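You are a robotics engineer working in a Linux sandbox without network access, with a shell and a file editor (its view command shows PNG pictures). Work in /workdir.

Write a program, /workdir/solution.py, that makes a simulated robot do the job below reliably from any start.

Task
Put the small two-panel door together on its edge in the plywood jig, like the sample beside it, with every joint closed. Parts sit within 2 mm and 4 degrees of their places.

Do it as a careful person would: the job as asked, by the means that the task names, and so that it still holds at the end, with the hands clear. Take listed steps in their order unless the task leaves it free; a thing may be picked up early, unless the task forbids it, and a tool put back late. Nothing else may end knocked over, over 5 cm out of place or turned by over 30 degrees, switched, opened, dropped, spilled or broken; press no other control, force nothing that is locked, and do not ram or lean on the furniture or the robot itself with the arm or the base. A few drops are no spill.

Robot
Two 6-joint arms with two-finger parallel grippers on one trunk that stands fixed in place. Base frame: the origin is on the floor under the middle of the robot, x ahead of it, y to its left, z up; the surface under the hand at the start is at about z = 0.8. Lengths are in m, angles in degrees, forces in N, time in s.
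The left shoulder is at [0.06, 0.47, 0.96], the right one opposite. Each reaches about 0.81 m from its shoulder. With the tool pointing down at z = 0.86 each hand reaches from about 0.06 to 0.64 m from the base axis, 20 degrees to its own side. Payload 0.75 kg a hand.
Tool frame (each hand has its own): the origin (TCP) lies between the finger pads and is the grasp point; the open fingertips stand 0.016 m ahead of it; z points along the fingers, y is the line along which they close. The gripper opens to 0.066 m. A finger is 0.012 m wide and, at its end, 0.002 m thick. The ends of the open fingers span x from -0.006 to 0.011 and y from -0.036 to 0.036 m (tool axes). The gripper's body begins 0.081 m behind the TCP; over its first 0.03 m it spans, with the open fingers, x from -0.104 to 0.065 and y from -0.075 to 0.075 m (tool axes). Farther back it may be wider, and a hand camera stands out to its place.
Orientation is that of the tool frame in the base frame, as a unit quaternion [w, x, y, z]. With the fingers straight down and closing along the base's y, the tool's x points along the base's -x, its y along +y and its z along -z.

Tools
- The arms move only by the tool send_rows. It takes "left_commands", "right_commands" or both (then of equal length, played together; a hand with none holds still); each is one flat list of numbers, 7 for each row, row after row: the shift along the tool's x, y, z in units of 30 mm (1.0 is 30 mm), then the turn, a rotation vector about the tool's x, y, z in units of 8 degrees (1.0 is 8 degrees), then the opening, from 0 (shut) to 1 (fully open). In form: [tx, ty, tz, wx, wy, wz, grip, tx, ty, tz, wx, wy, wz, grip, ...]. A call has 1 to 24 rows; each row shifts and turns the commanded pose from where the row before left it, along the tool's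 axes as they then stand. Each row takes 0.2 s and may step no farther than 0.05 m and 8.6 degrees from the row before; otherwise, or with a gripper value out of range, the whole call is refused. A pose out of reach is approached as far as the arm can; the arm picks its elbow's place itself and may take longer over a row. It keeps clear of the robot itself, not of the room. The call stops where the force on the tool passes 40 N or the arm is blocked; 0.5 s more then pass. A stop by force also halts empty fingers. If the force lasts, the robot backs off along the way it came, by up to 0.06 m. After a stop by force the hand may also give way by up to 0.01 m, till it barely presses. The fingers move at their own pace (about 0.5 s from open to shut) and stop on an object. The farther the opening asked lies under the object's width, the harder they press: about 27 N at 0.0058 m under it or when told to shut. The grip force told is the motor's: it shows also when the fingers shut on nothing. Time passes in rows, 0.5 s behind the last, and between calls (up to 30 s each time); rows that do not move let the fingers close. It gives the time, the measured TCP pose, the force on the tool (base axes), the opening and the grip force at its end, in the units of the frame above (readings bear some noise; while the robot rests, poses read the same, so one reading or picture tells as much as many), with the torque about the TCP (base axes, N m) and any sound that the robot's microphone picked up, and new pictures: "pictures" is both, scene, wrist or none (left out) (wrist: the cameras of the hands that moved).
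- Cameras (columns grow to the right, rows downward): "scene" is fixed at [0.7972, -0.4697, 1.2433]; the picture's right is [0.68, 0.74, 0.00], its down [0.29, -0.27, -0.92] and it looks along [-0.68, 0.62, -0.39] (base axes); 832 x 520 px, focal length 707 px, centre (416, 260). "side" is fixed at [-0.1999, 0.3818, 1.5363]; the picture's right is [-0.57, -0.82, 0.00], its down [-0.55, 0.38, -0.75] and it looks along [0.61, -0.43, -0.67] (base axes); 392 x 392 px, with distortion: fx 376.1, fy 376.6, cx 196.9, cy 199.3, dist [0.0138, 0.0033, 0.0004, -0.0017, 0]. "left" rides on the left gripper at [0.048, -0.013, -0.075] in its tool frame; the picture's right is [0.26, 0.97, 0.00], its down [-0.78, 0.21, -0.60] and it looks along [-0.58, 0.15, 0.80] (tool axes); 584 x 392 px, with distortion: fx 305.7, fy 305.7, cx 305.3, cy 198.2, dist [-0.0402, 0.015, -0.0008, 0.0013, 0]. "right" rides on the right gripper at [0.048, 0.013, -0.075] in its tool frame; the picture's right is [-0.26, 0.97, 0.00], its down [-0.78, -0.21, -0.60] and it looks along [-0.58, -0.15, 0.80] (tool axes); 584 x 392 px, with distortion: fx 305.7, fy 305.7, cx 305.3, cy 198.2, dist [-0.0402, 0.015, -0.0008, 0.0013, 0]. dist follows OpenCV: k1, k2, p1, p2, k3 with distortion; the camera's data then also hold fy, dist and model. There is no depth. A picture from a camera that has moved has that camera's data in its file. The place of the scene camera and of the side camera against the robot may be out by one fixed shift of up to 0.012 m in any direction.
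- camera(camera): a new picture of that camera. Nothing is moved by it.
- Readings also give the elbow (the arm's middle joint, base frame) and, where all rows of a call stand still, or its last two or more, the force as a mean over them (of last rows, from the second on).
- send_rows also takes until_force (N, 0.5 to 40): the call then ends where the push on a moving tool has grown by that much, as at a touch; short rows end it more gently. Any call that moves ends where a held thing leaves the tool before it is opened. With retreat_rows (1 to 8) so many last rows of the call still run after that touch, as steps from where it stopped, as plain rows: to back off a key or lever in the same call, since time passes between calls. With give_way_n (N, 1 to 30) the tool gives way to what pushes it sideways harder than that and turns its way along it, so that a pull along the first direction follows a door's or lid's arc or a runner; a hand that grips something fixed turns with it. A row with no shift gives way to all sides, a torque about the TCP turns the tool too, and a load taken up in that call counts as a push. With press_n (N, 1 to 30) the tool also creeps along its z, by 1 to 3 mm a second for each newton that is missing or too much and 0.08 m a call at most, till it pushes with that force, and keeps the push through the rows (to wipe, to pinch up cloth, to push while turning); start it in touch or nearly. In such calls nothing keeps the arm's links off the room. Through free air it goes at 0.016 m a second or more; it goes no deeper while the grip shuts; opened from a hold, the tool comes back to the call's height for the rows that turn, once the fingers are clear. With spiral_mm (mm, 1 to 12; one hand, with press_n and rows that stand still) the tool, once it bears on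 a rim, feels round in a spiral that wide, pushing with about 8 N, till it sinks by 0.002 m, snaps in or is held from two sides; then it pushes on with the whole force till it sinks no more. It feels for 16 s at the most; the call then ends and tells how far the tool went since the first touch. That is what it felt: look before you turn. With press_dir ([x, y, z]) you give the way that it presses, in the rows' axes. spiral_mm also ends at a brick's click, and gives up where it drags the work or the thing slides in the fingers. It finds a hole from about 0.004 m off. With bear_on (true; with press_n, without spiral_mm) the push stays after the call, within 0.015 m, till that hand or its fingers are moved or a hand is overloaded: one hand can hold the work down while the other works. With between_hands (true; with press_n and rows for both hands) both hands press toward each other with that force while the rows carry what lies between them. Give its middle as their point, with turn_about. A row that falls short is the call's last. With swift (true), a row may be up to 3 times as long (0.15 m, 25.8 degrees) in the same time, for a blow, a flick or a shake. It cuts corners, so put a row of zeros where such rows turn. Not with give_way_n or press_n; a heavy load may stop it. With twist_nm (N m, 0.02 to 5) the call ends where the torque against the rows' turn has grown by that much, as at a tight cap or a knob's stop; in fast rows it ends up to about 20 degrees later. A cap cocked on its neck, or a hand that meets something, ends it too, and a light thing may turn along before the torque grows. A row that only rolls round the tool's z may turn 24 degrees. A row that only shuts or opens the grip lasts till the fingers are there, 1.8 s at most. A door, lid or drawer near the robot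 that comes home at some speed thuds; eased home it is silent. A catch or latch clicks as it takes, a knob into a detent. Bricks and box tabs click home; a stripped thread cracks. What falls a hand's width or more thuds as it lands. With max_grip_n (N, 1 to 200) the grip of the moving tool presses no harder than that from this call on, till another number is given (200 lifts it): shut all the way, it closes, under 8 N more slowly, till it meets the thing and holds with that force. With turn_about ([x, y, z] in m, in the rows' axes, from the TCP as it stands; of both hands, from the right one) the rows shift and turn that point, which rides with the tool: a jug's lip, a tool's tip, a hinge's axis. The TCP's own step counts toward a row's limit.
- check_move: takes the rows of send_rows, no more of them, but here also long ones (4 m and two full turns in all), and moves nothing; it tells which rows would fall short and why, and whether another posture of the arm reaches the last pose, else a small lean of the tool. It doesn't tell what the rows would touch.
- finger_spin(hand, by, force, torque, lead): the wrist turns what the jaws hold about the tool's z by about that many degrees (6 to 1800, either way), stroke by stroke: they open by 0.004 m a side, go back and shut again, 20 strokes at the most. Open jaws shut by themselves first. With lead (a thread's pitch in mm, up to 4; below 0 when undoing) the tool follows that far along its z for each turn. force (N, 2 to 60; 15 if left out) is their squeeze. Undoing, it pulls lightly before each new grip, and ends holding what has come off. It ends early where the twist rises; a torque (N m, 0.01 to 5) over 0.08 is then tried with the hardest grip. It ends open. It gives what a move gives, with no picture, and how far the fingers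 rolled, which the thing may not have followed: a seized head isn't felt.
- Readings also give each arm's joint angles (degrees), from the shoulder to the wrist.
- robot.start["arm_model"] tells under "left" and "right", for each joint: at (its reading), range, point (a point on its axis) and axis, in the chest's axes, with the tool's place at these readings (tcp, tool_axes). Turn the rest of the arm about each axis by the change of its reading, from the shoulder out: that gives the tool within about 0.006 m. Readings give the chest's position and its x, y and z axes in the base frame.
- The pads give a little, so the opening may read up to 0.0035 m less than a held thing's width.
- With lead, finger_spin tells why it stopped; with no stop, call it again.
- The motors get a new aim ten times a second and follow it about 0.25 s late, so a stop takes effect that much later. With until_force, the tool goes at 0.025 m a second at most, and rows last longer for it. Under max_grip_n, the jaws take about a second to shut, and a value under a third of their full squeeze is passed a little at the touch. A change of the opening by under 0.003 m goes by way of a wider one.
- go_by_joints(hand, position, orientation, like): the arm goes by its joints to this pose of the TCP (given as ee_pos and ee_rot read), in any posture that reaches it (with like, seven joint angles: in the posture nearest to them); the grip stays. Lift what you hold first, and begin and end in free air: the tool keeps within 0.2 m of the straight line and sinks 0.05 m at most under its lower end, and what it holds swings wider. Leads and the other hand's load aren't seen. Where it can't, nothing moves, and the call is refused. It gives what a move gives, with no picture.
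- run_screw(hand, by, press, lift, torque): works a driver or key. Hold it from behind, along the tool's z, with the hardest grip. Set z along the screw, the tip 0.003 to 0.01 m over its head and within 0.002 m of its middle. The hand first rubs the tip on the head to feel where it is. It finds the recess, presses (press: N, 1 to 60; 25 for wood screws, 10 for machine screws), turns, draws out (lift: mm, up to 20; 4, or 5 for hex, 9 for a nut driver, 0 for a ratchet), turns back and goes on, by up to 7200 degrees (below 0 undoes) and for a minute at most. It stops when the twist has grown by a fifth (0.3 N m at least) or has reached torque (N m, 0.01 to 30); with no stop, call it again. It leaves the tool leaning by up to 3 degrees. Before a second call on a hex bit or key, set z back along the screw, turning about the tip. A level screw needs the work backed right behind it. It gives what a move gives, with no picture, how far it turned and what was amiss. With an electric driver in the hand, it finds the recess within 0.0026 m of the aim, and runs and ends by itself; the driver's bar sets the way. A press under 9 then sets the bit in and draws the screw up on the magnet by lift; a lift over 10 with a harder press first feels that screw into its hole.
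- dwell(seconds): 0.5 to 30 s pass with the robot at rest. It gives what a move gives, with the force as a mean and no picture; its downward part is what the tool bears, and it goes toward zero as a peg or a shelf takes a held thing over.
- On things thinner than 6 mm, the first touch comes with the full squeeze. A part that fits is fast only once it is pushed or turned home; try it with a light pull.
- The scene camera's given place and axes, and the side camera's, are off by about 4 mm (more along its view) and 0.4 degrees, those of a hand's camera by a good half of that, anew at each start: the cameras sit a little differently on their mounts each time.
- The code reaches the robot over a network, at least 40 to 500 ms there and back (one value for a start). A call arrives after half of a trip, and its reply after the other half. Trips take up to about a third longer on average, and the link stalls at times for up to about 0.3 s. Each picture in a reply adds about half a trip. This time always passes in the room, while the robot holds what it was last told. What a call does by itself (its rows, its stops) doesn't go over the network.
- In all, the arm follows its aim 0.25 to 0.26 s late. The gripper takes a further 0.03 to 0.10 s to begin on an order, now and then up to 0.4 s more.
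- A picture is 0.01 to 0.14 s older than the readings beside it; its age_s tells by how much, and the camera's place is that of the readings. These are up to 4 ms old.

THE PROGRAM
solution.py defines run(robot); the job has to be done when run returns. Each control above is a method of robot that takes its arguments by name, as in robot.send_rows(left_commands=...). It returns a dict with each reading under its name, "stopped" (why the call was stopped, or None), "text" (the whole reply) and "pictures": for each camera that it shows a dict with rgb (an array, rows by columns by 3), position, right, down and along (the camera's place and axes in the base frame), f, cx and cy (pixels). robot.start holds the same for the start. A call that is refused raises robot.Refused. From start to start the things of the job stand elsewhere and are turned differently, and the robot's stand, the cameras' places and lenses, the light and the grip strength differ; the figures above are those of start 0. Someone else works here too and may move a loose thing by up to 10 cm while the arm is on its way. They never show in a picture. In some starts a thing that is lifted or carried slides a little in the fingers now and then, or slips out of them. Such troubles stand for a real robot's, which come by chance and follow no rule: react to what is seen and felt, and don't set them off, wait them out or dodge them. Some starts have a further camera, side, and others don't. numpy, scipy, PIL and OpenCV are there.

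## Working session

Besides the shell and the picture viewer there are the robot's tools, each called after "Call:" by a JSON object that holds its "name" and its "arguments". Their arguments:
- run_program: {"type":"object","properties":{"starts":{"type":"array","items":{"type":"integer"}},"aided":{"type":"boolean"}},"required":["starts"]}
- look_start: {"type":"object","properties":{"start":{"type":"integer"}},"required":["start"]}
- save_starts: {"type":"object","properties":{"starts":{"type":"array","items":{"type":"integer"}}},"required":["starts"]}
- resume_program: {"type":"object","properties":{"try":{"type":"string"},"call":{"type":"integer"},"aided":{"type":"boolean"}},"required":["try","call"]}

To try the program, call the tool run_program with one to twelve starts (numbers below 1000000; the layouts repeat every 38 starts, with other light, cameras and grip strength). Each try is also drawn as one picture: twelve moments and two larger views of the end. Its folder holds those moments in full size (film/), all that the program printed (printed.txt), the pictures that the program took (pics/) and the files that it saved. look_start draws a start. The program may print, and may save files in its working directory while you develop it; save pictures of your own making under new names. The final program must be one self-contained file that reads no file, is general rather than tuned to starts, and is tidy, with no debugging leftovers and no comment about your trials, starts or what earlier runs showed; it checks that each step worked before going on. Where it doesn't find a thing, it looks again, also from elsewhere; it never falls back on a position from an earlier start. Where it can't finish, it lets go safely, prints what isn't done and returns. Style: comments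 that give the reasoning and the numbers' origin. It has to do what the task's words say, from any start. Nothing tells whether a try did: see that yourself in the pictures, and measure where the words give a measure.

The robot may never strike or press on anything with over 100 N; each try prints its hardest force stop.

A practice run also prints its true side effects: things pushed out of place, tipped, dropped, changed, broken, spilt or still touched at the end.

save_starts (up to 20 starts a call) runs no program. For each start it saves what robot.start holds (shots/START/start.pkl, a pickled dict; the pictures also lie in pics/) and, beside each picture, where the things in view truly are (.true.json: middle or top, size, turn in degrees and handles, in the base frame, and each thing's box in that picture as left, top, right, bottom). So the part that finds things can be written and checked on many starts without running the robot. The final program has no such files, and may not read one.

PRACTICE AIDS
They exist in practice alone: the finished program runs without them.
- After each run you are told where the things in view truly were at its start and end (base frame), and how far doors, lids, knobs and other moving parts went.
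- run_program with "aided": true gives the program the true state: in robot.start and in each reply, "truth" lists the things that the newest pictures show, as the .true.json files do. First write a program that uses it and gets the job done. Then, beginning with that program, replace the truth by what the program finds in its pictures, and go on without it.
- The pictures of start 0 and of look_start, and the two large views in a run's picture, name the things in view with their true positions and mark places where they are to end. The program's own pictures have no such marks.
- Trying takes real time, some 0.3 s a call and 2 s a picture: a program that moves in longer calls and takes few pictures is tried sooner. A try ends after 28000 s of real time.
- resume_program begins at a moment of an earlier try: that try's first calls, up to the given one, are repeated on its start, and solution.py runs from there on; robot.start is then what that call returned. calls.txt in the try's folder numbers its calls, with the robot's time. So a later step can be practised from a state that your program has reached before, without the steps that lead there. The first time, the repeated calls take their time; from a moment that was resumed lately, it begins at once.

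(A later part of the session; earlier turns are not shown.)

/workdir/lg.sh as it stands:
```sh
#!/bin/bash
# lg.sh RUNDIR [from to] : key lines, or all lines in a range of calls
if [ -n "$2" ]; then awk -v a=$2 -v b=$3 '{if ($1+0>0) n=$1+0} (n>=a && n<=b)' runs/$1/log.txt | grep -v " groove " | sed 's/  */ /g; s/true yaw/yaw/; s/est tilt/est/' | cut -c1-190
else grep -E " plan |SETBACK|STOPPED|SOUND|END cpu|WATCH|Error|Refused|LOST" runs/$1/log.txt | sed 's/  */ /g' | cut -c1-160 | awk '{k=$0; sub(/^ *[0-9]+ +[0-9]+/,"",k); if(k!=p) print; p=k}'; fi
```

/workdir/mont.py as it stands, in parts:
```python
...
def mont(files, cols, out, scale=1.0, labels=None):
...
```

```bash
cd /workdir; ./lg.sh 019_start43 112 180 | grep -v "track rail"; ./lg.sh 019_start45 14 55
```

```text
112 301 placed left rail rail#35 True at [112.48 -0.58 97.21] rv [ -0.34 -0.21 -179.88] ERR [-0.52 0.42 0.21] yaw -90.0 tilt 180 est 0.3
112 301 plan left panel panel#39 0.44 left [] 
114 312 track panel#39 0.66/0.66/0.67 col 0.96 at [250.56 118.45 61.2 ] rv [-0.27 -0.01 -0.16] ERR [0.56 0.45 0.2 ] yaw -90.0 tilt 0 est 0.3
116 316 grasp panel#39 left [ 0.15 -1.47 0.06] [ 0.01 0.13 -0.99] [[ 0. 0. 30.]] 13.00 
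118 320 track panel#39 0.80/0.84/0.85 col 0.98 at [251.88 119.53 105.78] rv [0.19 1.41 0.76] ERR [ 2.88 1.53 -0.22] yaw -90.0 tilt 1 est 1.4
118 320 deliver left [left panel right panel] [ inf inf inf 0.27 inf inf inf inf] 
122 334 observer 5.56 150 [-187.66 -87.77 2.56] 
123 335 track panel#39 0.72/0.69/0.71 col 0.90 at [ 56.48 0.39 242.91] rv [ 1.81 0.44 179.79] ERR [-0.52 -0.61 0.91] yaw 90.0 tilt 2 est 1.2
123 335 see panel#39 [ -0.08 -0.61 145.51 -0.49 -0.59 147.32] 0.29 
125 341 peck panel#39 127.00 0.70 0.21 [7.54 7.66] -5.55 
129 347 peck panel#39 108.00 1.20 0.52 [5.69 6.07] -7.51 
130 350 push panel#39 78.49 [ 0.13 -0.56 78.17 -0.2 -0.56 78.22] 0 
131 352 push panel#39 56.19 [ 0.52 -0.66 57.12 0.25 -0.66 57.25] 0 
132 354 push panel#39 35.18 [ 0.85 0.25 34. 0.76 0.25 33.9 ] 0 
133 356 push panel#39 11.95 [ 0.55 -0.19 11.81 0.08 -0.19 11.8 ] 0 
134 358 push panel#39 -5.00 [ 2.22 -1.12 0.01 2.19 -1.12 0.45] 0 
135 359 track panel#39 0.65/0.46/0.40 col 0.94 at [57.95 -2.04 96.17] rv [ -6.02 3.01 179.62] ERR [ 1.95 -1.04 0.17] yaw 90.0 tilt 1 est 4.3
135 359 see panel#39 [ 3.99 5.77 2.85 3.61 5.97 -3.18] 0.55 
138 368 track panel#39 0.60/0.77/0.77 col 0.91 at [ 56.98 -2.46 235.41] rv [ -0.47 -0.49 179.77] ERR [-0.02 -0.46 0.41] yaw 90.0 tilt 0 est 0.4
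138 368 see panel#39 [ 2.19 1.35 139.15 1.74 1.35 138.68] 0.29 
141 374 peck panel#39 127.00 0.90 0.73 [4.68 4.96] -8.75 
143 378 peck panel#39 108.00 0.70 0.53 [2.66 2.28] -8.39 
144 380 push panel#39 77.61 [ 0.39 0.56 78.94 0.08 0.56 79.11] 0 
145 382 push panel#39 57.02 [ 0.39 0.25 57.26 0.38 0.25 57.5 ] 0 
146 384 push panel#39 35.38 [-0.06 0.52 35.94 -0.29 0.52 35.99] 0 
147 387 push panel#39 13.96 [-0.07 0.22 16.29 -0.04 0.22 16.41] 0 
148 389 push panel#39 -5.00 [ 1.4 -0.52 -0.21 1.36 -0.52 0.22] 0 
149 390 track panel#39 0.77/0.74/0.88 col 0.98 at [53.37 -4.69 97.28] rv [ 2.03 0.61 175.32] ERR [-1.63 -3.69 1.28] yaw 90.0 tilt 0 est 1.4
149 390 see panel#39 [ 8.56 -4.07 -0.23 1.15 -3.75 1.83] 0.86 
152 398 track panel#39 0.56/0.78/0.57 col 0.91 at [ 57.6 -0.67 233.23] rv [ -0.42 0.38 179.77] ERR [-0.4 -0.67 0.23] yaw 90.0 tilt 0 est 0.4
152 398 see panel#39 [ 0.96 1.93 136.94 0.52 1.94 136.52] 0.30 
153 403 observer 5.33 150 [-220.98 -5.74 43.11] 
154 404 track panel#39 0.88/0.87/0.89 col 0.91 at [ 57.24 -0.5 234.28] rv [ 0.43 -0.44 -179.76] ERR [ 0.24 -0.5 1.28] yaw 90.0 tilt 0 est 0.4
154 404 see panel#39 [ 0.45 1.58 138. 0.75 1.58 137.57] 0.24 
157 410 peck panel#39 127.00 0.90 0.43 [7.03 7.11] -7.04 
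159 414 peck panel#39 108.00 0.70 0.53 [4.09 4.22] 0.39 
161 417 track panel#39 0.83/0.81/0.83 col 0.92 at [ 55.41 -2.42 231.16] rv [ -0.64 0.97 -179.67] ERR [-0.59 -0.42 1.16] yaw 90.0 tilt 1 est 0.7
161 417 see panel#39 [ 1.4 -0.94 134.35 1.84 -0.94 134.99] 0.26 
164 423 peck panel#39 127.00 0.90 0.62 [4.77 4.8 ] -9.37 
167 428 peck panel#39 108.00 0.90 0.35 [3.64 3.84] -8.21 
168 430 push panel#39 77.79 [-0.27 0.55 78.45 -0.66 0.55 78.35] 0 
169 432 push panel#39 56.40 [-1.06 -1.01 57.79 -1.32 -1.01 58.04] 0 
170 435 push panel#39 35.92 [ 0.83 1.05 35.26 0.71 1.05 34.82] 0 
171 437 push panel#39 13.04 [-0.35 0.53 14.24 -0.15 0.53 14.23] 0 
172 439 push panel#39 -5.00 [ 1.86 -0.25 0.62 1.96 -0.24 0.88] 0 
173 440 track panel#39 0.59/0.59/0.68 col 0.97 at [54.3 -4.22 95.25] rv [ 3.31 0.79 175.06] ERR [-0.7 -3.22 -0.75] yaw 90.0 tilt 1 est 2.2
173 440 see panel#39 [ 8.35 -4.03 -2.89 0.55 -3.64 0.48] 0.72 
175 448 SETBACK the panel does not go in 
176 449 deliver left [left panel right panel] [ inf inf inf 0.22 inf inf inf inf] 
 17 62 track panel#38 0.79/0.78/0.78 col 1.00 at [250.2 62.45 60.93] rv [ 0.63 0.17 -0.2 ] ERR [ 0.2 0.45 -0.07] yaw -90.0 tilt 0 est 0.7
 17 62 track panel#39 0.78/0.78/0.77 col 1.00 at [250.49 118.52 61.32] rv [ 0.37 -0.09 0.08] ERR [0.49 0.52 0.32] yaw -90.0 tilt 0 est 0.4
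 17 62 candidate stile 0.99 [320.03 -52.08 817.59] 
 17 62 candidate stile 0.99 [263.91 -8.91 817.57] 
 17 62 candidate rail 0.95 [ 311.74 -317.83 809. ] 
 17 62 candidate rail 0.92 [ 447.01 -218.43 825.08] 
 17 62 candidate rail 0.92 [ 399.33 -356.94 809.22] 
 17 62 stock [panel#38 panel#39 stile#33 stile#34 rail#35 rail#36 rail#37] [] [] 
 panel#38 PANEL [0. 0.] at [250.09 62.5 60.98] rv [ 0.63 0.15 -0.21] ERR [ 0.09 0.5 -0.02] yaw -90.0 tilt 0 est 0.7
 panel#39 PANEL [0. 0.] at [250.33 118.55 61.33] rv [ 0.36 -0.09 0.1 ] ERR [0.33 0.55 0.33] yaw -90.0 tilt 0 est 0.4
 stile#33 STILE [8. 0.] at [-22.9 88.92 17.58] rv [ 0.08 -0.03 -3.7 ] ERR [ 0.1 -0.08 0.58] yaw -94.0 tilt 0 est 0.1
 stile#34 STILE [ 0. -8.] at [ 20.39 145.85 17.55] rv [-179.73 -5.2 0.04] ERR [ 0.39 -0.15 0.55] yaw -87.0 tilt 180 est 179.8
 rail#35 END_RAIL? [5.87 0. ] at [-288.41 97.6 8.95] rv [ 6.04 -124.92 -125.01] ERR [-0.41 0.6 -0.05] yaw 95.0 tilt 90 est 90.0
 rail#36 CROSS_RAIL? [8. 0.] at [-188.75 -37.68 25.08] rv [ 3.12 -96.9 108.55] ERR [-0.75 0.32 0.08] yaw -116.0 tilt 79 est 79.0
 rail#37 END_RAIL? [1.45 0. ] at [-327.5 10.14 9.22] rv [ -25.72 113.47 -113.19] ERR [-0.5 0.14 0.22] yaw -65.0 tilt 90 est 90.2
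 17 62 plan bottom stile stile#33 0.62 right [] 
 19 76 track stile#33 1.00 col 0.93 at [-23.13 89.02 17.7 ] rv [ 0.03 0.03 -3.73] ERR [-0.13 0.02 0.7 ] yaw -94.0 tilt 0 est 0.0
 21 80 grasp stile#33 right [-0.02 1.4 0.6 ] [ 0.02 0.26 -0.97] [[ 0. 0. 11.]] 18.00 
 23 83 track stile#33 0.95 col 0.96 at [-23.43 87.72 60.79] rv [ 0.27 0.26 -3.43] ERR [-0.43 0.72 0.79] yaw -93.0 tilt 0 est 0.4
 23 83 deliver right [bottom stile] [0.2 inf] 
 25 88 track stile#33 1.00 col 1.00 at [-0.58 -2.48 58.58] rv [0.18 0.31 0.58] ERR [-0.58 0.52 0.58] yaw -89.0 tilt 0 est 0.4
 25 88 see stile#33 [ 3.69 -0.66 29.75 1.16 -0.68 28.41] 0.35 
 29 96 peck stile#33 15.60 1.20 1.09 [3.31 2.79] 0.96 
 31 98 track stile#33 1.00 col 1.00 at [ 1.47 -3.4 54.32] rv [-0.4 -0.11 -0.27] ERR [-0.53 0.6 0.32] yaw -90.0 tilt 0 est 0.4
 31 98 see stile#33 [ 2.94 1.5 24.58 4.1 1.5 25.06] 0.34 
 34 104 peck stile#33 15.60 0.90 0.73 [3.91 4. ] -7.12 
 36 108 push stile#33 -0.18 [ 0.36 -0.18 7.28 0.71 -0.18 8.49] 1 
 38 112 push stile#33 -0.27 [ 0.59 -0.2 7.4 0.47 -0.2 8.29] 2 
 40 117 push stile#33 -0.40 [0.68 0.05 7.07 0.15 0.05 8.33] 3 
 41 118 track stile#33 0.95 col 1.00 at [ 0.45 -0.68 37.28] rv [ 0.26 -3.48 -0.01] ERR [-0.55 0.32 0.28] yaw -90.0 tilt 4 est 3.5
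 41 118 see stile#33 [ 0.56 1.74 0.21 0.64 1.28 15.41] 0.35 
 43 122 track stile#33 1.00 col 1.00 at [-0.44 -0.83 58.75] rv [ 0.08 -3.43 0.23] ERR [-0.44 0.17 -0.25] yaw -90.0 tilt 3 est 3.4
 43 122 see stile#33 [ 1.3 0.83 21.8 0.3 0.38 36.77] 0.34 
 45 130 observer 4.26 55 [-251.21 -34.15 69.68] 
 46 131 track stile#33 0.98 col 1.00 at [ 0.08 -1.01 59.48] rv [-0.06 -3.58 0.28] ERR [ 0.08 -0.01 -0.52] yaw -90.0 tilt 4 est 3.6
 46 131 see stile#33 [ 1.65 1.41 22.21 0.41 0.92 37.82] 0.21 
 48 135 peck stile#33 15.60 0.70 0.53 [4.33 3.62] -4.29 
 49 137 push stile#33 -5.00 [ 0.15 0.57 -0.3 -0.4 0.57 0.22] 0 
 50 138 track stile#33 0.97 col 0.99 at [ 0.73 -0.17 29.31] rv [-0.22 0.02 0.17] ERR [-0.27 -0.17 0.31] yaw -90.0 tilt 0 est 0.2
 50 138 see stile#33 [ 0.6 0.73 -0.16 -0.13 0.73 -0.23] 0.33 
 53 143 track stile#33 0.97 col 1.00 at [ 0.47 -0.09 29.4 ] rv [-0.25 0.03 0.17] ERR [-0.53 -0.09 0.4 ] yaw -90.0 tilt 0 est 0.3
 53 143 placed bottom stile stile#33 True at [ 0.47 -0.09 29.4 ] rv [-0.25 0.03 0.17] ERR [-0.53 -0.09 0.4 ] yaw -90.0 tilt 0 est 0.3
 53 143 plan cross rail rail#36 1.24 right [] 
```

```bash
cd /workdir; cat dev/rp.py dev/dump.py dev/pe2.py mont.py crop.py; ./lg.sh 019_start46; grep -h " track " runs/019_start*/log.txt | grep LOST | grep -v "0.00/0.00/0.00" | sed 's/  */ /g' | cut -c1-150 | head -70
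```

```text
"""Records of runs: replies with their pictures; a robot that replays them."""
import pickle,glob,cv2,os
def records(run):
    f=open(f'/workdir/runs/{run}/rec.pkl','rb'); out=[]
    try:
        for _ in range(100000): out.append(pickle.load(f))
    except (EOFError,pickle.UnpicklingError): pass
    files={c:sorted(glob.glob(f'/workdir/runs/{run}/pics/*_{c}.png'),key=lambda f:int(os.path.basename(f).split('_')[0])) for c in('left','right','scene','side')}
    for _,_,o in out:
        for c,p in o['pictures'].items(): p['file']=files[c].pop(0) if files[c] else None
    return out
def loaded(o): return dict(o,pictures={c:dict(p,rgb=cv2.imread(p['file'])[...,::-1].copy()) for c,p in o['pictures'].items()})
def pic(run,n,cam): return records(run)[n][2]['pictures'][cam]['file']
class End(BaseException): pass
class Replay:
    Refused=RuntimeError
    def __init__(s,run,upto=10**9): s.rec=records(run); s.start=loaded(s.rec[0][2]); s.n=0; s.upto=upto; s.off=0
    def __getattr__(s,name):
        def f(**kw):
            s.n+=1
            if s.n>=len(s.rec) or s.n>s.upto: raise End
            nm,k,o=s.rec[s.n]
            if k!=kw and not s.off:
                import numpy as np
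                if nm!=name or k.keys()!=kw.keys() or any(len(k[a])!=len(kw[a]) or np.abs(np.subtract(k[a],kw[a])).max()>1e-3 for a in k if 'comm' in a): s.off=s.n; print('diverged at',s.n)
            return loaded(o)
        return f
"""Replays a run with the lib it used and dumps the inputs of panel tracks: python dump.py RUN..."""
import os,sys; os.environ['OPENBLAS_NUM_THREADS']='1'
RUN=sys.argv[1]; import importlib.util
spec=importlib.util.spec_from_file_location('lib',f'/workdir/runs/{RUN}/lib_used.py'); lib=importlib.util.module_from_spec(spec); sys.modules['lib']=lib; spec.loader.exec_module(lib)
import wrap; from wrap import *; from rp import *
S.update(replay=True,draw=False); os.makedirs('/tmp/dump',exist_ok=True); os.chdir('/tmp/dump'); open('log.txt','w')
out=[]
_t=Cell.track
def track(s,part,views,modes,*a,**k):
    if part.name=='panel':
        r=S['robot']; ts=[t for t in r.last.get('truth') or [] if t['name']=='raised panel']; J=s.fixtures[0].T@inverse(S['jig'])
        ts.sort(key=lambda t:np.linalg.norm((J@tpose(t))[:3,3]-part.T[:3,3]))
        out.append(dict(run=RUN,n=r.n,held=part.parent is not None,T=part.T,truth=J@tpose(ts[0]) if ts else None,tilt=ts[0]['tilt'] if ts else None,
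            others=[t.solid for t in s.fixtures+s.parts if t is not part],
            views=[dict(name=v.name,T=v.T,rgb=v.rgb,focal=v.focal,centre=v.centre,dist=v.dist,robot=v.robot_solids,own=part.parent is not None and v.camera.parent is part.parent) for v in views]))
    return _t(s,part,views,modes,*a,**k)
Cell.track=track
_i=View.__init__
def init(s,p,c,solids): _i(s,p,c,solids); s.robot_solids=solids
View.__init__=init
try: wrap.run(Replay(RUN))
except (End,RuntimeError): pass
pickle.dump(out,open(f'/tmp/dump/{RUN}.pkl','wb')); print(RUN,len(out))
from pe import *
rng=np.random.default_rng(0); lib.trace=lambda *a:out.append(a)
for c in cases():
    if c['truth'] is None or c['tilt']>1: continue
    res=[]
    for sz in (1,4):
        st=np.r_[rng.normal()*sz*MM,0,rng.normal()*sz*MM,0,rng.normal()*sz*1.2*DEG,0]
        b,V,p,solids=setup(c,c['truth']@nudge(np.eye(4),st),spread(.3,.3)); cell=Cell.__new__(Cell); cell.belief=b; cell.rng=rng; cell.solids=solids; cell.coloured=lambda *a:0
        R=np.kron(np.eye(2),c['truth'][:3,:3]); modes=np.diag(np.array([1,.3,1,.7,2,.7])*spread(1,1))@R.T
        out=[]; ok=cell.track(p,V,modes); e=R.T@step_to(c['truth'],p.T)*U; sd=np.sqrt(np.diag(R.T@b.P[p.span,p.span]@R))*U
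        res.append('%s -> %.2f %s e %s sd %s'%((st*U)[[0,2,4]].round(0),out[0][2],out[0][3],e[[0,1,2,4]].round(1),sd[[0,2,4]].round(1)))
    print(c['run'][-1],c['n'],'H' if c['held'] else ' ',''.join('s' if v.name=='scene' else 'o' if v.own else 'w' for v in V)[:4],' | '.join(res))
import sys, cv2, numpy as np
def mont(files, cols, out, scale=1.0, labels=None):
    ims=[cv2.imread(f) if isinstance(f,str) else f for f in files]
    h=max(i.shape[0] for i in ims); w=max(i.shape[1] for i in ims)
    rows=(len(ims)+cols-1)//cols
    M=np.zeros((rows*h,cols*w,3),np.uint8)
    for k,i in enumerate(ims):
        M[(k//cols)*h:(k//cols)*h+i.shape[0],(k%cols)*w:(k%cols)*w+i.shape[1]]=i
        if labels: cv2.putText(M,str(labels[k]),((k%cols)*w+5,(k//cols)*h+22),0,0.7,(0,255,0),2)
    if scale!=1: M=cv2.resize(M,None,fx=scale,fy=scale,interpolation=cv2.INTER_AREA if scale<1 else cv2.INTER_CUBIC)
    cv2.imwrite(out,M)
import sys,cv2,numpy as np
from mont import mont
def crop(f,x,y,w,h,s=2,g=0.6):
    im=cv2.imread(f)[y:y+h,x:x+w]; im=np.uint8(255*(im/255.)**g); return cv2.resize(im,None,fx=s,fy=s,interpolation=cv2.INTER_CUBIC)
 15 61 plan bottom stile stile#34 0.55 right [] 
 34 114 plan cross rail rail#36 1.30 right [] 
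 41 138 STOPPED stopped in row 8 (right hand): the held thing left the tool; the commanded pose is now the measured one t: 138.5 | left_ee_pos: [0.2965, 0.5117,
 41 138 SETBACK the right arm was stopped (stopped in row 8 (right hand): the held thing left the tool; the commanded pose is now the measured one) 
 56 199 plan left rail rail#35 1.41 right [] 
 72 245 plan right rail rail#37 11.75 right [] 
 79 270 track rail#37 0.63/0.58/0.58 LOST col 0.97 at [ -4.82 129.89 137.9 ] rv [ 70.85 -117.06 -63.81] ERR [-0.82 0.89 0.9 ] true yaw -26.0 tilt 124 est tilt 1
 86 298 track rail#37 0.48/0.64/0.63 LOST col 1.00 at [176.1 176.15 167.09] rv [48.26 45.35 36.14] ERR [0.1 0.15 1.09] true yaw 143.0 tilt 65 est tilt 65.0
 86 298 SETBACK the rail is not where it was 
 89 307 SETBACK the left arm was stopped (out of reach) 
113 397 plan right rail rail#37 1.80 right [] 
119 416 track rail#37 0.58/0.62/0.61 LOST col 0.98 at [-83.19 81.24 52.14] rv [66.58 74.09 74.72] ERR [-0.19 1.24 0.14] true yaw -174.0 tilt 90 est tilt 90.2
131 447 plan cross rail rail#36 6.46 right [] 
140 478 track stile#34 0.00/0.00/0.00 LOST col 1.00 at [-0.42 -0.96 30.26] rv [-1.09 -0.42 0.13] ERR [-0.42 -0.96 1.26] true yaw 90.0 tilt 0 est tilt 1.2
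150 502 plan right panel panel#39 1.43 right [] 
177 582 plan left panel panel#38 2.78 left [] 
205 657 plan top stile stile#33 0.20 right [] 
215 690 track rail#35 0.00/0.00/0.00 LOST col 1.00 at [112.66 -1.27 96.48] rv [ -0.38 -179.73 -2. ] ERR [ 0.66 -0.27 -0.52] true yaw -90.0 tilt 0 est tilt 178.7
219 698 track rail#35 0.00/0.00/0.00 LOST col 1.00 at [112.65 -1.28 96.48] rv [ -0.38 -179.73 -2. ] ERR [ 0.65 -0.28 -0.52] true yaw -90.0 tilt 0 est tilt 178.7
219 698 track rail#36 0.61/0.60/0.69 LOST col 1.00 at [-0.74 -1.33 97.23] rv [ 0.65 179.65 1.1 ] ERR [ 0.26 -0.33 0.23] true yaw -90.0 tilt 180 est tilt 179.2
228 732 END cpu 53.08 
152 460 track rail#37 0.40/0.66/0.66 LOST col 0.94 at [112.81 -0.47 97.09] rv [ 1.23 179.94 0.41] ERR [0.81 0.53 0.09] true yaw -90.0 tilt 179 est til
172 484 track stile#33 0.59/0.68/0.63 LOST col 0.99 at [ 0.44 -0.22 29.29] rv [ -0.02 0.45 -179.98] ERR [-0.56 -0.22 0.29] true yaw 90.0 tilt 0 est ti
172 484 track rail#35 0.57/0.57/0.63 LOST col 0.98 at [110.37 -2.09 98.15] rv [ -0.92 -0.52 179.58] ERR [-2.63 -1.09 1.15] true yaw -90.0 tilt 180 est
 53 157 track rail#37 0.63/0.63/0.64 LOST col 1.00 at [-351.75 77.77 55.65] rv [-80.66 48.67 -48.15] ERR [-1.75 -0.23 0.65] true yaw 27.0 tilt 90 est 
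277 727 track stile#34 0.67/0.56/0.61 LOST col 1.00 at [-0.16 -0.18 29.79] rv [ 0.12 -1.44 179.98] ERR [-0.16 -0.18 0.79] true yaw 90.0 tilt 0 est til
180 504 track rail#37 0.57/0.67/0.68 LOST col 1.00 at [-0.87 -1.08 97.03] rv [ 0.36 0.68 -179.81] ERR [-0.87 -0.08 0.03] true yaw -90.0 tilt 179 est t
165 455 track panel#38 0.00 LOST col 0.90 at [249.73 63.69 109.9 ] rv [ 0.13 0.28 -0.41] ERR [ 0.73 0.69 -0.1 ] true yaw -90.0 tilt 0 est tilt 0.3
 79 270 track rail#37 0.63/0.58/0.58 LOST col 0.97 at [ -4.82 129.89 137.9 ] rv [ 70.85 -117.06 -63.81] ERR [-0.82 0.89 0.9 ] true yaw -26.0 tilt 124 
 86 298 track rail#37 0.48/0.64/0.63 LOST col 1.00 at [176.1 176.15 167.09] rv [48.26 45.35 36.14] ERR [0.1 0.15 1.09] true yaw 143.0 tilt 65 est tilt
119 416 track rail#37 0.58/0.62/0.61 LOST col 0.98 at [-83.19 81.24 52.14] rv [66.58 74.09 74.72] ERR [-0.19 1.24 0.14] true yaw -174.0 tilt 90 est ti
219 698 track rail#36 0.61/0.60/0.69 LOST col 1.00 at [-0.74 -1.33 97.23] rv [ 0.65 179.65 1.1 ] ERR [ 0.26 -0.33 0.23] true yaw -90.0 tilt 180 est ti
158 406 track rail#37 0.62/0.70/0.63 LOST col 0.97 at [-112.47 -0.44 97.11] rv [ 0.03 -0.2 0.01] ERR [0.53 0.56 0.11] true yaw 90.0 tilt 0 est tilt 0.
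180 462 track rail#35 0.67/0.68/0.70 LOST col 0.93 at [ 0.28 -0.42 97.52] rv [ 0.56 -0.35 -1.21] ERR [ 0.28 -0.42 0.52] true yaw -90.0 tilt 0 est tilt
 54 169 track rail#35 0.67/0.70/0.70 LOST col 1.00 at [-188.25 97.54 156.82] rv [ 46.67 -67.48 -143.86] ERR [-0.25 0.54 0.82] true yaw -62.0 tilt 59 e
204 582 track rail#37 0.00/0.40/0.37 LOST col 0.62 at [ 0.03 0.59 98.12] rv [ -1.87 -179.54 1.38] ERR [0.03 0.59 1.12] true yaw -91.0 tilt 180 est til
233 713 track stile#34 0.58/0.59/0.60 LOST col 0.99 at [ 0.42 -0.03 29.79] rv [-2.27 0.21 -0.26] ERR [ 0.42 -0.03 0.79] true yaw 90.0 tilt 0 est tilt 
263 840 track stile#34 0.56/0.59/0.58 LOST col 1.00 at [ 0.42 -0.02 29.81] rv [-2.27 0.2 -0.25] ERR [ 0.42 -0.02 0.81] true yaw 90.0 tilt 0 est tilt 2
291 964 track panel#38 0.53/0.54/0.55 LOST col 0.87 at [-57.68 0.01 95.97] rv [ 0.8 -0.2 -179.74] ERR [-0.68 0.01 -0.03] true yaw 90.0 tilt 0 est tilt
291 964 track panel#39 0.53/0.53/0.53 LOST col 0.96 at [54.53 -0.37 95.61] rv [-0.06 0.14 -0.07] ERR [-1.47 -0.37 -0.39] true yaw -90.0 tilt 0 est til
291 964 track stile#34 0.53/0.52/0.55 LOST col 0.99 at [ 0.4 -0.02 29.81] rv [-2.27 0.2 -0.25] ERR [ 0.4 -0.02 0.81] true yaw 90.0 tilt 0 est tilt 2.3
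318 1083 track stile#34 0.56/0.57/0.55 LOST col 0.99 at [ 0.4 -0.01 29.82] rv [-2.27 0.2 -0.25] ERR [ 0.4 -0.01 0.82] true yaw 90.0 tilt 0 est tilt 2.
349 1221 track panel#38 0.54/0.54/0.50 LOST col 0.92 at [-57.06 -0.02 96.35] rv [ 0.97 0.5 -179.81] ERR [-0.06 -0.02 0.35] true yaw 90.0 tilt 0 est ti
349 1221 track stile#34 0.52/0.51/0.55 LOST col 1.00 at [ 0.4 0. 29.83] rv [-2.28 0.19 -0.25] ERR [0.4 0. 0.83] true yaw 90.0 tilt 0 est tilt 2.3
346 931 track rail#35 0.66/0.66/0.68 LOST col 1.00 at [-0.88 -1.68 96.81] rv [ 1.74 2.21 179. ] ERR [-0.88 -1.68 -0.19] true yaw 89.0 tilt 180 est til
366 977 track rail#35 0.65/0.67/0.67 LOST col 1.00 at [-0.89 -1.7 96.92] rv [ 2.69 2.74 179.36] ERR [-0.89 -1.7 -0.08] true yaw 89.0 tilt 180 est tilt
```

```bash
cd /workdir; ls runs/019_start46/ov | head -60 | tr '\n' ' '; python -c "
from mont import mont
import glob
fs=sorted(glob.glob('runs/019_start46/ov/086_*'))+sorted(glob.glob('runs/019_start46/ov/079_*'))
print(fs); mont(fs[:4],2,'v/a.png',0.6)"; ./lg.sh 019_start46 72 113 | cut -c1-150 | head -40
```

```text
017_right.jpg 017_scene.jpg 021_right.jpg 021_scene.jpg 024_right.jpg 024_scene.jpg 031_right.jpg 031_scene.jpg 034_right.jpg 034_scene.jpg 036_right.jpg 036_scene.jpg 040_right.jpg 040_scene.jpg 057_right.jpg 057_scene.jpg 061_right.jpg 061_scene.jpg 064_right.jpg 064_scene.jpg 069_right.jpg 069_scene.jpg 072_right.jpg 072_scene.jpg 074_right.jpg 074_scene.jpg 078_right.jpg 078_scene.jpg 079_right.jpg 079_scene.jpg 081_right.jpg 081_scene.jpg 082_right.jpg 082_scene.jpg 083_right.jpg 083_scene.jpg 086_left.jpg 086_scene.jpg 097_right.jpg 097_scene.jpg 114_right.jpg 114_scene.jpg 119_right.jpg 119_scene.jpg 122_right.jpg 122_scene.jpg 128_right.jpg 128_scene.jpg 131_right.jpg 131_scene.jpg 133_right.jpg 133_scene.jpg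 137_right.jpg 137_scene.jpg 140_right.jpg 140_scene.jpg 142_left.jpg 142_right.jpg 142_scene.jpg 147_left.jpg ['runs/019_start46/ov/086_left.jpg', 'runs/019_start46/ov/086_scene.jpg', 'runs/019_start46/ov/079_right.jpg', 'runs/019_start46/ov/079_scene.jpg']
 72 245 track rail#35 0.92 col 1.00 at [112.69 -1.33 97.17] rv [ 0.21 179.75 0.9 ] ERR [-0.31 -0.33 0.17] yaw -90.0 tilt 0 est 179.4
 72 245 placed left rail rail#35 True at [112.69 -1.33 97.17] rv [ 0.21 179.75 0.9 ] ERR [-0.31 -0.33 0.17] yaw -90.0 tilt 0 est 179.4
 72 245 plan right rail rail#37 11.75 right [] 
 74 255 track rail#37 0.64/0.71/0.70 col 0.90 at [-177.55 -23.71 10.46] rv [ 4.52 -124.05 -127.03] ERR [-0.55 0.29 1.46] yaw -87.0 tilt 90 est 88.7
 76 260 grasp rail#37 right [-1.27 0.7 0.86] [-0.02 0.01 -1. ] [[ 0. 3. -43.]] 35.00 
 78 264 track rail#37 0.85 col 1.00 at [-178.03 -23.55 55.29] rv [ 1.25 -124.95 -125.97] ERR [-0.03 0.45 1.29] yaw -87.0 tilt 90 est 89.5
 79 270 track rail#37 0.63/0.58/0.58 LOST col 0.97 at [ -4.82 129.89 137.9 ] rv [ 70.85 -117.06 -63.81] ERR [-0.82 0.89 0.9 ] yaw -26.0 tilt 124 est 1
 81 277 track rail#37 0.84 col 1.00 at [206.98 170.52 134.11] rv [38.04 15.26 35.89] ERR [-1.02 1.52 2.11] yaw 128.0 tilt 42 est 40.3
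 82 282 track rail#37 0.63/0.79/0.79 col 1.00 at [135.26 77.73 139.89] rv [46.14 36.06 16.45] ERR [ 0.26 0.73 -0.11] yaw 121.0 tilt 59 est 58.3
 83 287 track rail#37 0.70/0.78/0.78 col 1.00 at [-39.84 140.29 144.76] rv [89.07 23.29 20.44] ERR [ 0.16 -0.71 0.76] yaw 118.0 tilt 92 est 91.4
 83 287 deliver right [right rail] [inf inf] 
 86 298 track rail#37 0.48/0.64/0.63 LOST col 1.00 at [176.1 176.15 167.09] rv [48.26 45.35 36.14] ERR [0.1 0.15 1.09] yaw 143.0 tilt 65 est 65.0
 86 298 SETBACK the rail is not where it was 
 89 307 SETBACK the left arm was stopped (out of reach) 
 97 332 track rail#37 0.78/0.75/0.75 col 1.00 at [-82.14 81.07 9.13] rv [66.38 73.95 74.41] ERR [-0.14 -0.93 0.13] yaw -173.0 tilt 90 est 90.0
113 397 track panel#38 0.78/0.78/0.75 col 1.00 at [250.67 62.02 61.34] rv [ 0.49 0.26 -0.3 ] ERR [0.67 0.02 0.34] yaw -90.0 tilt 0 est 0.6
113 397 track panel#39 0.66/0.62/0.63 col 1.00 at [250.58 118.24 61.07] rv [ 0.1 -0.22 -0.31] ERR [0.58 0.24 0.07] yaw -90.0 tilt 0 est 0.2
113 397 track stile#33 0.99 col 0.94 at [ 2.01 153.92 17.21] rv [-179.29 -10.54 0.02] ERR [ 0.01 -0.08 0.21] yaw -83.0 tilt 180 est 179.6
113 397 track stile#34 0.94 col 1.00 at [-0.05 -0.61 29.73] rv [-0.65 0.02 -0.01] ERR [-0.05 -0.61 0.73] yaw 90.0 tilt 0 est 0.7
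113 397 track rail#35 0.83/0.83/0.83 col 1.00 at [112.71 -0.74 96.86] rv [ 0.37 -179.97 -0.13] ERR [-0.29 0.26 -0.14] yaw -90.0 tilt 0 est 179.9
113 397 track rail#37 0.93 col 1.00 at [-82.33 81.59 9.04] rv [65.35 74.6 73.72] ERR [-0.33 -0.41 0.04] yaw -173.0 tilt 90 est 90.0
113 397 track rail#36 0.96 col 1.00 at [-286.76 51.29 9.17] rv [-89.97 0.84 -3.07] ERR [0.24 0.29 0.17] yaw -93.0 tilt 90 est 90.0
113 397 stock [panel#38 panel#39 stile#33 stile#34 rail#35 rail#37 rail#36] [] [bottom stile left rail] 
 panel#38 PANEL [0. 0.] at [250.64 62.06 61.4 ] rv [ 0.49 0.24 -0.3 ] ERR [0.64 0.06 0.4 ] yaw -90.0 tilt 0 est 0.5
 panel#39 PANEL [0. 0.] at [250.54 118.25 61.08] rv [ 0.13 -0.22 -0.32] ERR [0.54 0.25 0.08] yaw -90.0 tilt 0 est 0.3
 stile#33 STILE [ 0. -8.] at [ 2. 153.92 17.19] rv [-179.29 -10.54 0.02] ERR [-0. -0.08 0.19] yaw -83.0 tilt 180 est 179.6
 stile#34 STILE [8. 0.] at [-0.04 -0.62 29.7 ] rv [-0.64 0.04 -0.02] ERR [-0.04 -0.62 0.7 ] yaw 90.0 tilt 0 est 0.6
 rail#35 END_RAIL [ 8. -8.] at [112.7 -0.75 96.86] rv [ 0.37 -179.98 -0.14] ERR [-0.3 0.25 -0.14] yaw -90.0 tilt 0 est 179.9
 rail#37 END_RAIL? [ 7.19 -4.13] at [-82.34 81.59 9.04] rv [65.35 74.6 73.71] ERR [-0.34 -0.41 0.04] yaw -173.0 tilt 90 est 90.0
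 rail#36 CROSS_RAIL? [1.89 0. ] at [-286.76 51.29 9.17] rv [ 1.18 125.31 125.33] ERR [0.24 0.29 0.17] yaw -93.0 tilt 90 est 90.0
113 397 plan right rail rail#37 1.80 right [] 
```

View /workdir/v/a.png

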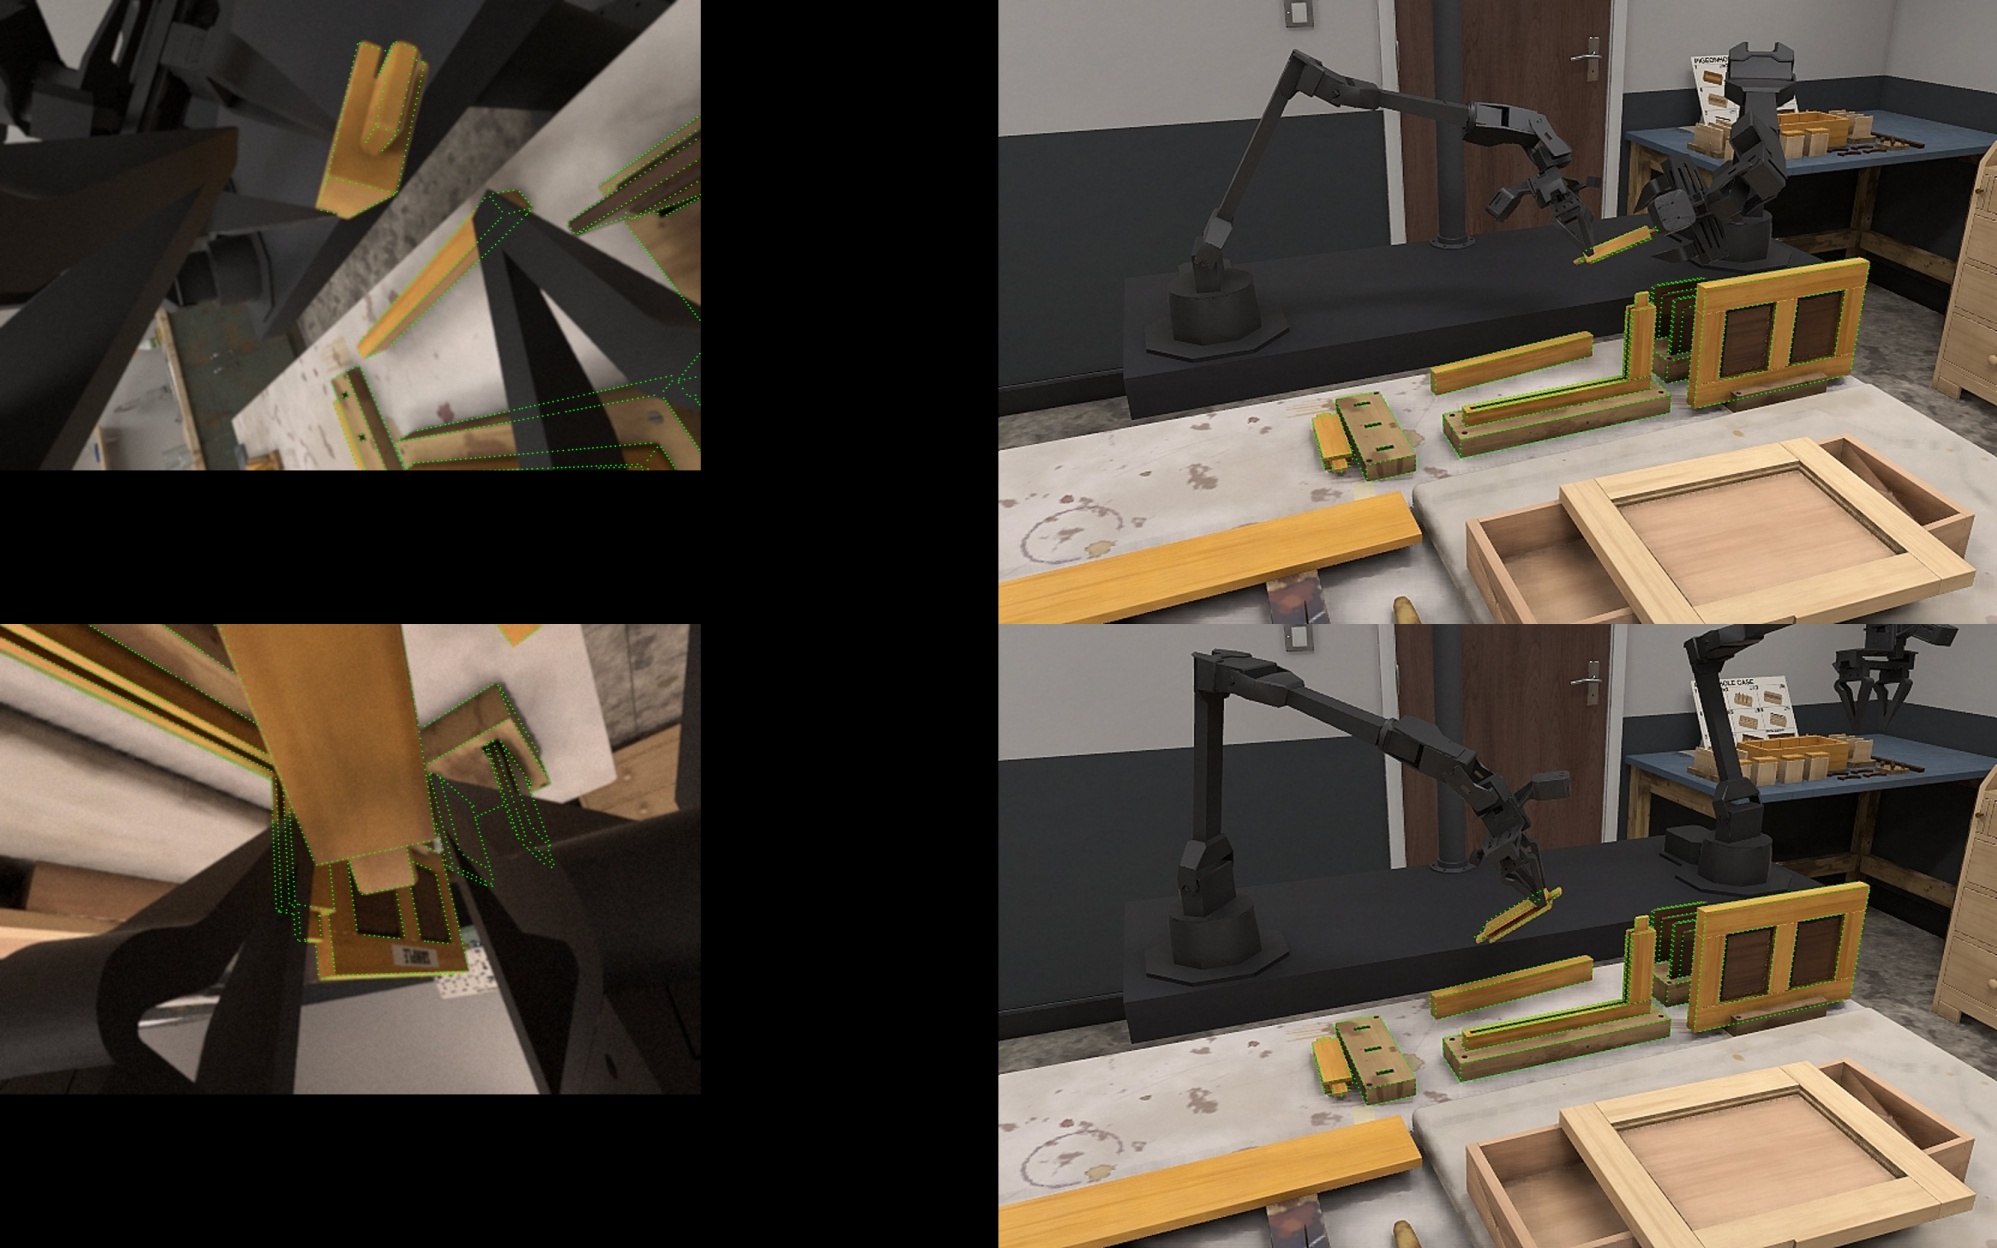

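```bash
cd /workdir; ls runs/019_start48 runs/ | head -40; cat runs/019_start48/printed.txt | tail -5; ls runs/019_start48/film | head -20; ./lg.sh 019_start48 196 206 | cut -c1-150; python -c "
from mont import mont
import glob
fs=sorted(glob.glob('runs/019_start48/ov/204_*'))+sorted(glob.glob('runs/019_start48/ov/20[1-3]_*'))
print(fs); mont(fs[:4],2,'v/a.png',0.6)"
```

```text
runs/:
003_start0
004_start1
004_start2
005_start1
005_start12
005_start24
006_start24
007_start1
008_start12
009_start12
010_start12
011_start12
012_start12
013_start12
013_start30
013_start5
014_start12
014_start30
014_start5
015_start0
015_start1
015_start11
015_start2
015_start21
015_start22
015_start3
015_start37
015_start4
015_start5
015_start7
015_start9
016_start1
016_start2
016_start3
016_start4
016_start7
016_start9
017_start0
017_start3
Setback: no cross rail is to be found.
Setback: no cross rail is to be found.
Setback: no cross rail is to be found.
Setback: no cross rail is to be found.
Setback: no cross rail is to be found.
00_0s.png
01_98s.png
02_169s.png
03_304s.png
04_409s.png
05_495s.png
06_616s.png
07_754s.png
08_885s.png
09_1014s.png
10_1138s.png
11_1289s.png
204 582 track panel#38 0.92 col 1.00 at [-56.45 -0.09 96.85] rv [ -0.03 0.71 179.56] ERR [ 0.55 -0.09 0.85] yaw 90.0 tilt 0 est 0.5
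204 582 track panel#39 0.91 col 1.00 at [56.14 -0.4 96.39] rv [-0.02 -0.17 -0.1 ] ERR [ 0.14 -0.4 0.39] yaw -90.0 tilt 0 est 0.2
204 582 track stile#33 0.91 col 0.96 at [ 0.18 -0.26 164.84] rv [179.97 -0.07 -0.11] ERR [ 0.18 -0.26 0.84] yaw 90.0 tilt 180 est 179.9
204 582 track stile#34 0.91 col 1.00 at [ 0.41 -0.05 29.76] rv [-2.27 0.22 -0.26] ERR [ 0.41 -0.05 0.76] yaw 90.0 tilt 0 est 2.3
204 582 track rail#35 1.00 col 0.70 at [-112.8 -0.08 97.43] rv [-0.23 -0.02 0.43] ERR [ 0.2 -0.08 0.43] yaw 90.0 tilt 0 est 0.2
204 582 track rail#36 0.73/0.73/0.75 col 0.86 at [112.72 -0.09 96.72] rv [ 0.1 -179.19 -0.46] ERR [-0.28 0.91 -0.28] yaw -90.0 tilt 0 est 179.1
204 582 track rail#37 0.00/0.40/0.37 LOST col 0.62 at [ 0.03 0.59 98.12] rv [ -1.87 -179.54 1.38] ERR [0.03 0.59 1.12] yaw -91.0 tilt 180 est 179.0
['runs/019_start48/ov/204_scene.jpg', 'runs/019_start48/ov/202_right.jpg']
```

```bash
cd /workdir; for s in 38 39 40 41 42 43 44 45 46 47 48; do echo "== $s"; grep -E "placed top|track stile" runs/019_start$s/log.txt | sed 's/  */ /g' | awk '{print}' | grep -E " 16[0-9]\.[0-9]+ ?\]" | tail -3 | cut -c1-170; done; ls runs/019_start46 | head -20
```

```text
== 38
190 509 track stile#34 0.95 col 0.96 at [ -0.42 0.02 164.9 ] rv [179.57 -0.47 -0.09] ERR [-0.42 0.02 0.9 ] true yaw -90.0 tilt 180 est tilt 179.6
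190 509 placed top stile stile#34 True at [ -0.42 0.02 164.9 ] rv [179.57 -0.47 -0.09] ERR [-0.42 0.02 0.9 ] true yaw -90.0 tilt 180 est tilt 179.6
198 542 track stile#34 0.90 col 0.91 at [ -0.39 -0.19 164.82] rv [179.83 -0.41 -0.03] ERR [-0.39 -0.19 0.82] true yaw -90.0 tilt 180 est tilt 179.8
== 39
194 593 track stile#33 0.96 col 1.00 at [ -0.71 -0.28 164.75] rv [ 0.37 179.97 -0.04] ERR [ 0.29 -0.28 0.75] true yaw -90.0 tilt 180 est tilt 180.0
194 593 placed top stile stile#33 True at [ -0.71 -0.28 164.75] rv [ 0.37 179.97 -0.04] ERR [ 0.29 -0.28 0.75] true yaw -90.0 tilt 180 est tilt 180.0
200 619 track stile#33 0.91 col 0.97 at [ -0.66 -0.22 164.8 ] rv [ -0.3 -179.98 0.12] ERR [ 0.34 -0.22 0.8 ] true yaw -90.0 tilt 180 est tilt 179.9
== 40
212 594 track stile#33 0.93 col 1.00 at [ -0.13 0.17 164.61] rv [ 0.23 179.96 -0.34] ERR [-0.13 0.17 0.61] true yaw 90.0 tilt 180 est tilt 179.8
212 594 placed top stile stile#33 True at [ -0.13 0.17 164.61] rv [ 0.23 179.96 -0.34] ERR [-0.13 0.17 0.61] true yaw 90.0 tilt 180 est tilt 179.8
220 627 track stile#33 0.90 col 0.91 at [ -0.21 0.16 164.54] rv [ 0.23 180. -0.11] ERR [-0.21 0.16 0.54] true yaw 90.0 tilt 180 est tilt 179.9
== 41
193 564 track stile#34 0.92 col 1.00 at [ 0.14 -0.58 164.83] rv [ 0.01 179.99 0.33] ERR [ 0.14 -0.58 0.83] true yaw -90.0 tilt 180 est tilt 179.8
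193 564 placed top stile stile#34 True at [ 0.14 -0.58 164.83] rv [ 0.01 179.99 0.33] ERR [ 0.14 -0.58 0.83] true yaw -90.0 tilt 180 est tilt 179.8
199 589 track stile#34 0.90 col 0.95 at [ 0.25 -0.44 164.84] rv [ 0.12 179.98 0.45] ERR [ 0.25 -0.44 0.84] true yaw -90.0 tilt 180 est tilt 179.7
== 42
166 459 track stile#34 0.91 col 1.00 at [ 0.69 -0.61 164.86] rv [-179.95 0.07 0.04] ERR [-0.31 -0.61 0.86] true yaw -90.0 tilt 180 est tilt 179.9
166 459 placed top stile stile#34 True at [ 0.69 -0.61 164.86] rv [-179.95 0.07 0.04] ERR [-0.31 -0.61 0.86] true yaw -90.0 tilt 180 est tilt 179.9
172 484 track stile#34 0.92 col 0.89 at [ 1.01 -0.38 164.7 ] rv [-179.96 0.03 0.06] ERR [ 0.01 -0.38 0.7 ] true yaw -90.0 tilt 180 est tilt 179.9
== 43
271 703 track stile#33 0.93 col 1.00 at [ -0.58 -0.31 164.88] rv [ -0.18 -179.98 -0.15] ERR [-0.58 -0.31 0.88] true yaw -90.0 tilt 180 est tilt 179.9
271 703 placed top stile stile#33 True at [ -0.58 -0.31 164.88] rv [ -0.18 -179.98 -0.15] ERR [-0.58 -0.31 0.88] true yaw -90.0 tilt 180 est tilt 179.9
277 727 track stile#33 0.90 col 0.94 at [ -0.64 -0.3 164.92] rv [ 0.14 179.93 -0.01] ERR [-0.64 -0.3 0.92] true yaw -90.0 tilt 180 est tilt 179.9
== 44
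183 510 track stile#33 0.97 col 1.00 at [ 0.28 -0.38 164.57] rv [-179.83 0.05 -0.02] ERR [0.28 0.62 0.57] true yaw -90.0 tilt 180 est tilt 179.8
183 510 placed top stile stile#33 True at [ 0.28 -0.38 164.57] rv [-179.83 0.05 -0.02] ERR [0.28 0.62 0.57] true yaw -90.0 tilt 180 est tilt 179.8
189 538 track stile#33 0.95 col 0.95 at [ 0.03 -0.5 164.69] rv [-179.92 -0.02 0.06] ERR [0.03 0.5 0.69] true yaw -90.0 tilt 180 est tilt 179.9
== 45
212 563 track stile#34 0.92 col 0.98 at [ 1.11 -0.47 164.66] rv [-179.89 0.08 -0.03] ERR [ 0.11 -0.47 0.66] true yaw -90.0 tilt 180 est tilt 179.9
212 563 placed top stile stile#34 True at [ 1.11 -0.47 164.66] rv [-179.89 0.08 -0.03] ERR [ 0.11 -0.47 0.66] true yaw -90.0 tilt 180 est tilt 179.9
220 594 track stile#34 0.91 col 0.99 at [ 0.97 -0.36 164.74] rv [-179.89 0.09 -0.02] ERR [-0.03 -0.36 0.74] true yaw -90.0 tilt 180 est tilt 179.9
== 46
222 704 track stile#33 0.93 col 1.00 at [ -0.28 -0.62 164.69] rv [ -0.02 179.97 -0.07] ERR [-0.28 0.38 0.69] true yaw 90.0 tilt 180 est tilt 179.9
222 704 placed top stile stile#33 True at [ -0.28 -0.62 164.69] rv [ -0.02 179.97 -0.07] ERR [-0.28 0.38 0.69] true yaw 90.0 tilt 180 est tilt 179.9
228 732 track stile#33 0.92 col 0.99 at [ -0.3 -0.78 164.75] rv [ -0.06 179.96 -0.12] ERR [-0.3 0.22 0.75] true yaw 90.0 tilt 180 est tilt 179.9
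== 47
183 467 track stile#33 0.92 col 1.00 at [ 0.01 0.05 164.55] rv [ -0.05 -179.92 0.33] ERR [0.01 0.05 0.55] true yaw 90.0 tilt 180 est tilt 179.8
183 467 placed top stile stile#33 True at [ 0.01 0.05 164.55] rv [ -0.05 -179.92 0.33] ERR [0.01 0.05 0.55] true yaw 90.0 tilt 180 est tilt 179.8
191 501 track stile#33 0.88 col 0.99 at [ 0.12 0.06 164.59] rv [ -0.06 -179.92 0.17] ERR [0.12 0.06 0.59] true yaw 90.0 tilt 180 est tilt 179.9
== 48
291 964 track stile#33 0.89 col 0.97 at [ 0.09 -0.25 164.81] rv [-179.95 0.07 0.04] ERR [ 0.09 -0.25 0.81] true yaw 90.0 tilt 180 est tilt 179.9
318 1083 track stile#33 0.89 col 0.99 at [ 0.11 -0.17 164.8 ] rv [179.99 -0.09 0.03] ERR [ 0.11 -0.17 0.8 ] true yaw 90.0 tilt 180 est tilt 180.0
349 1221 track stile#33 0.90 col 0.97 at [ 0.05 -0.16 164.83] rv [-180. 0.07 0.01] ERR [ 0.05 -0.16 0.83] true yaw 90.0 tilt 180 est tilt 180.0
calls.txt
film
film.png
lib_used.py
log.txt
ov
pics
printed.txt
rec.pkl
solution.py
```

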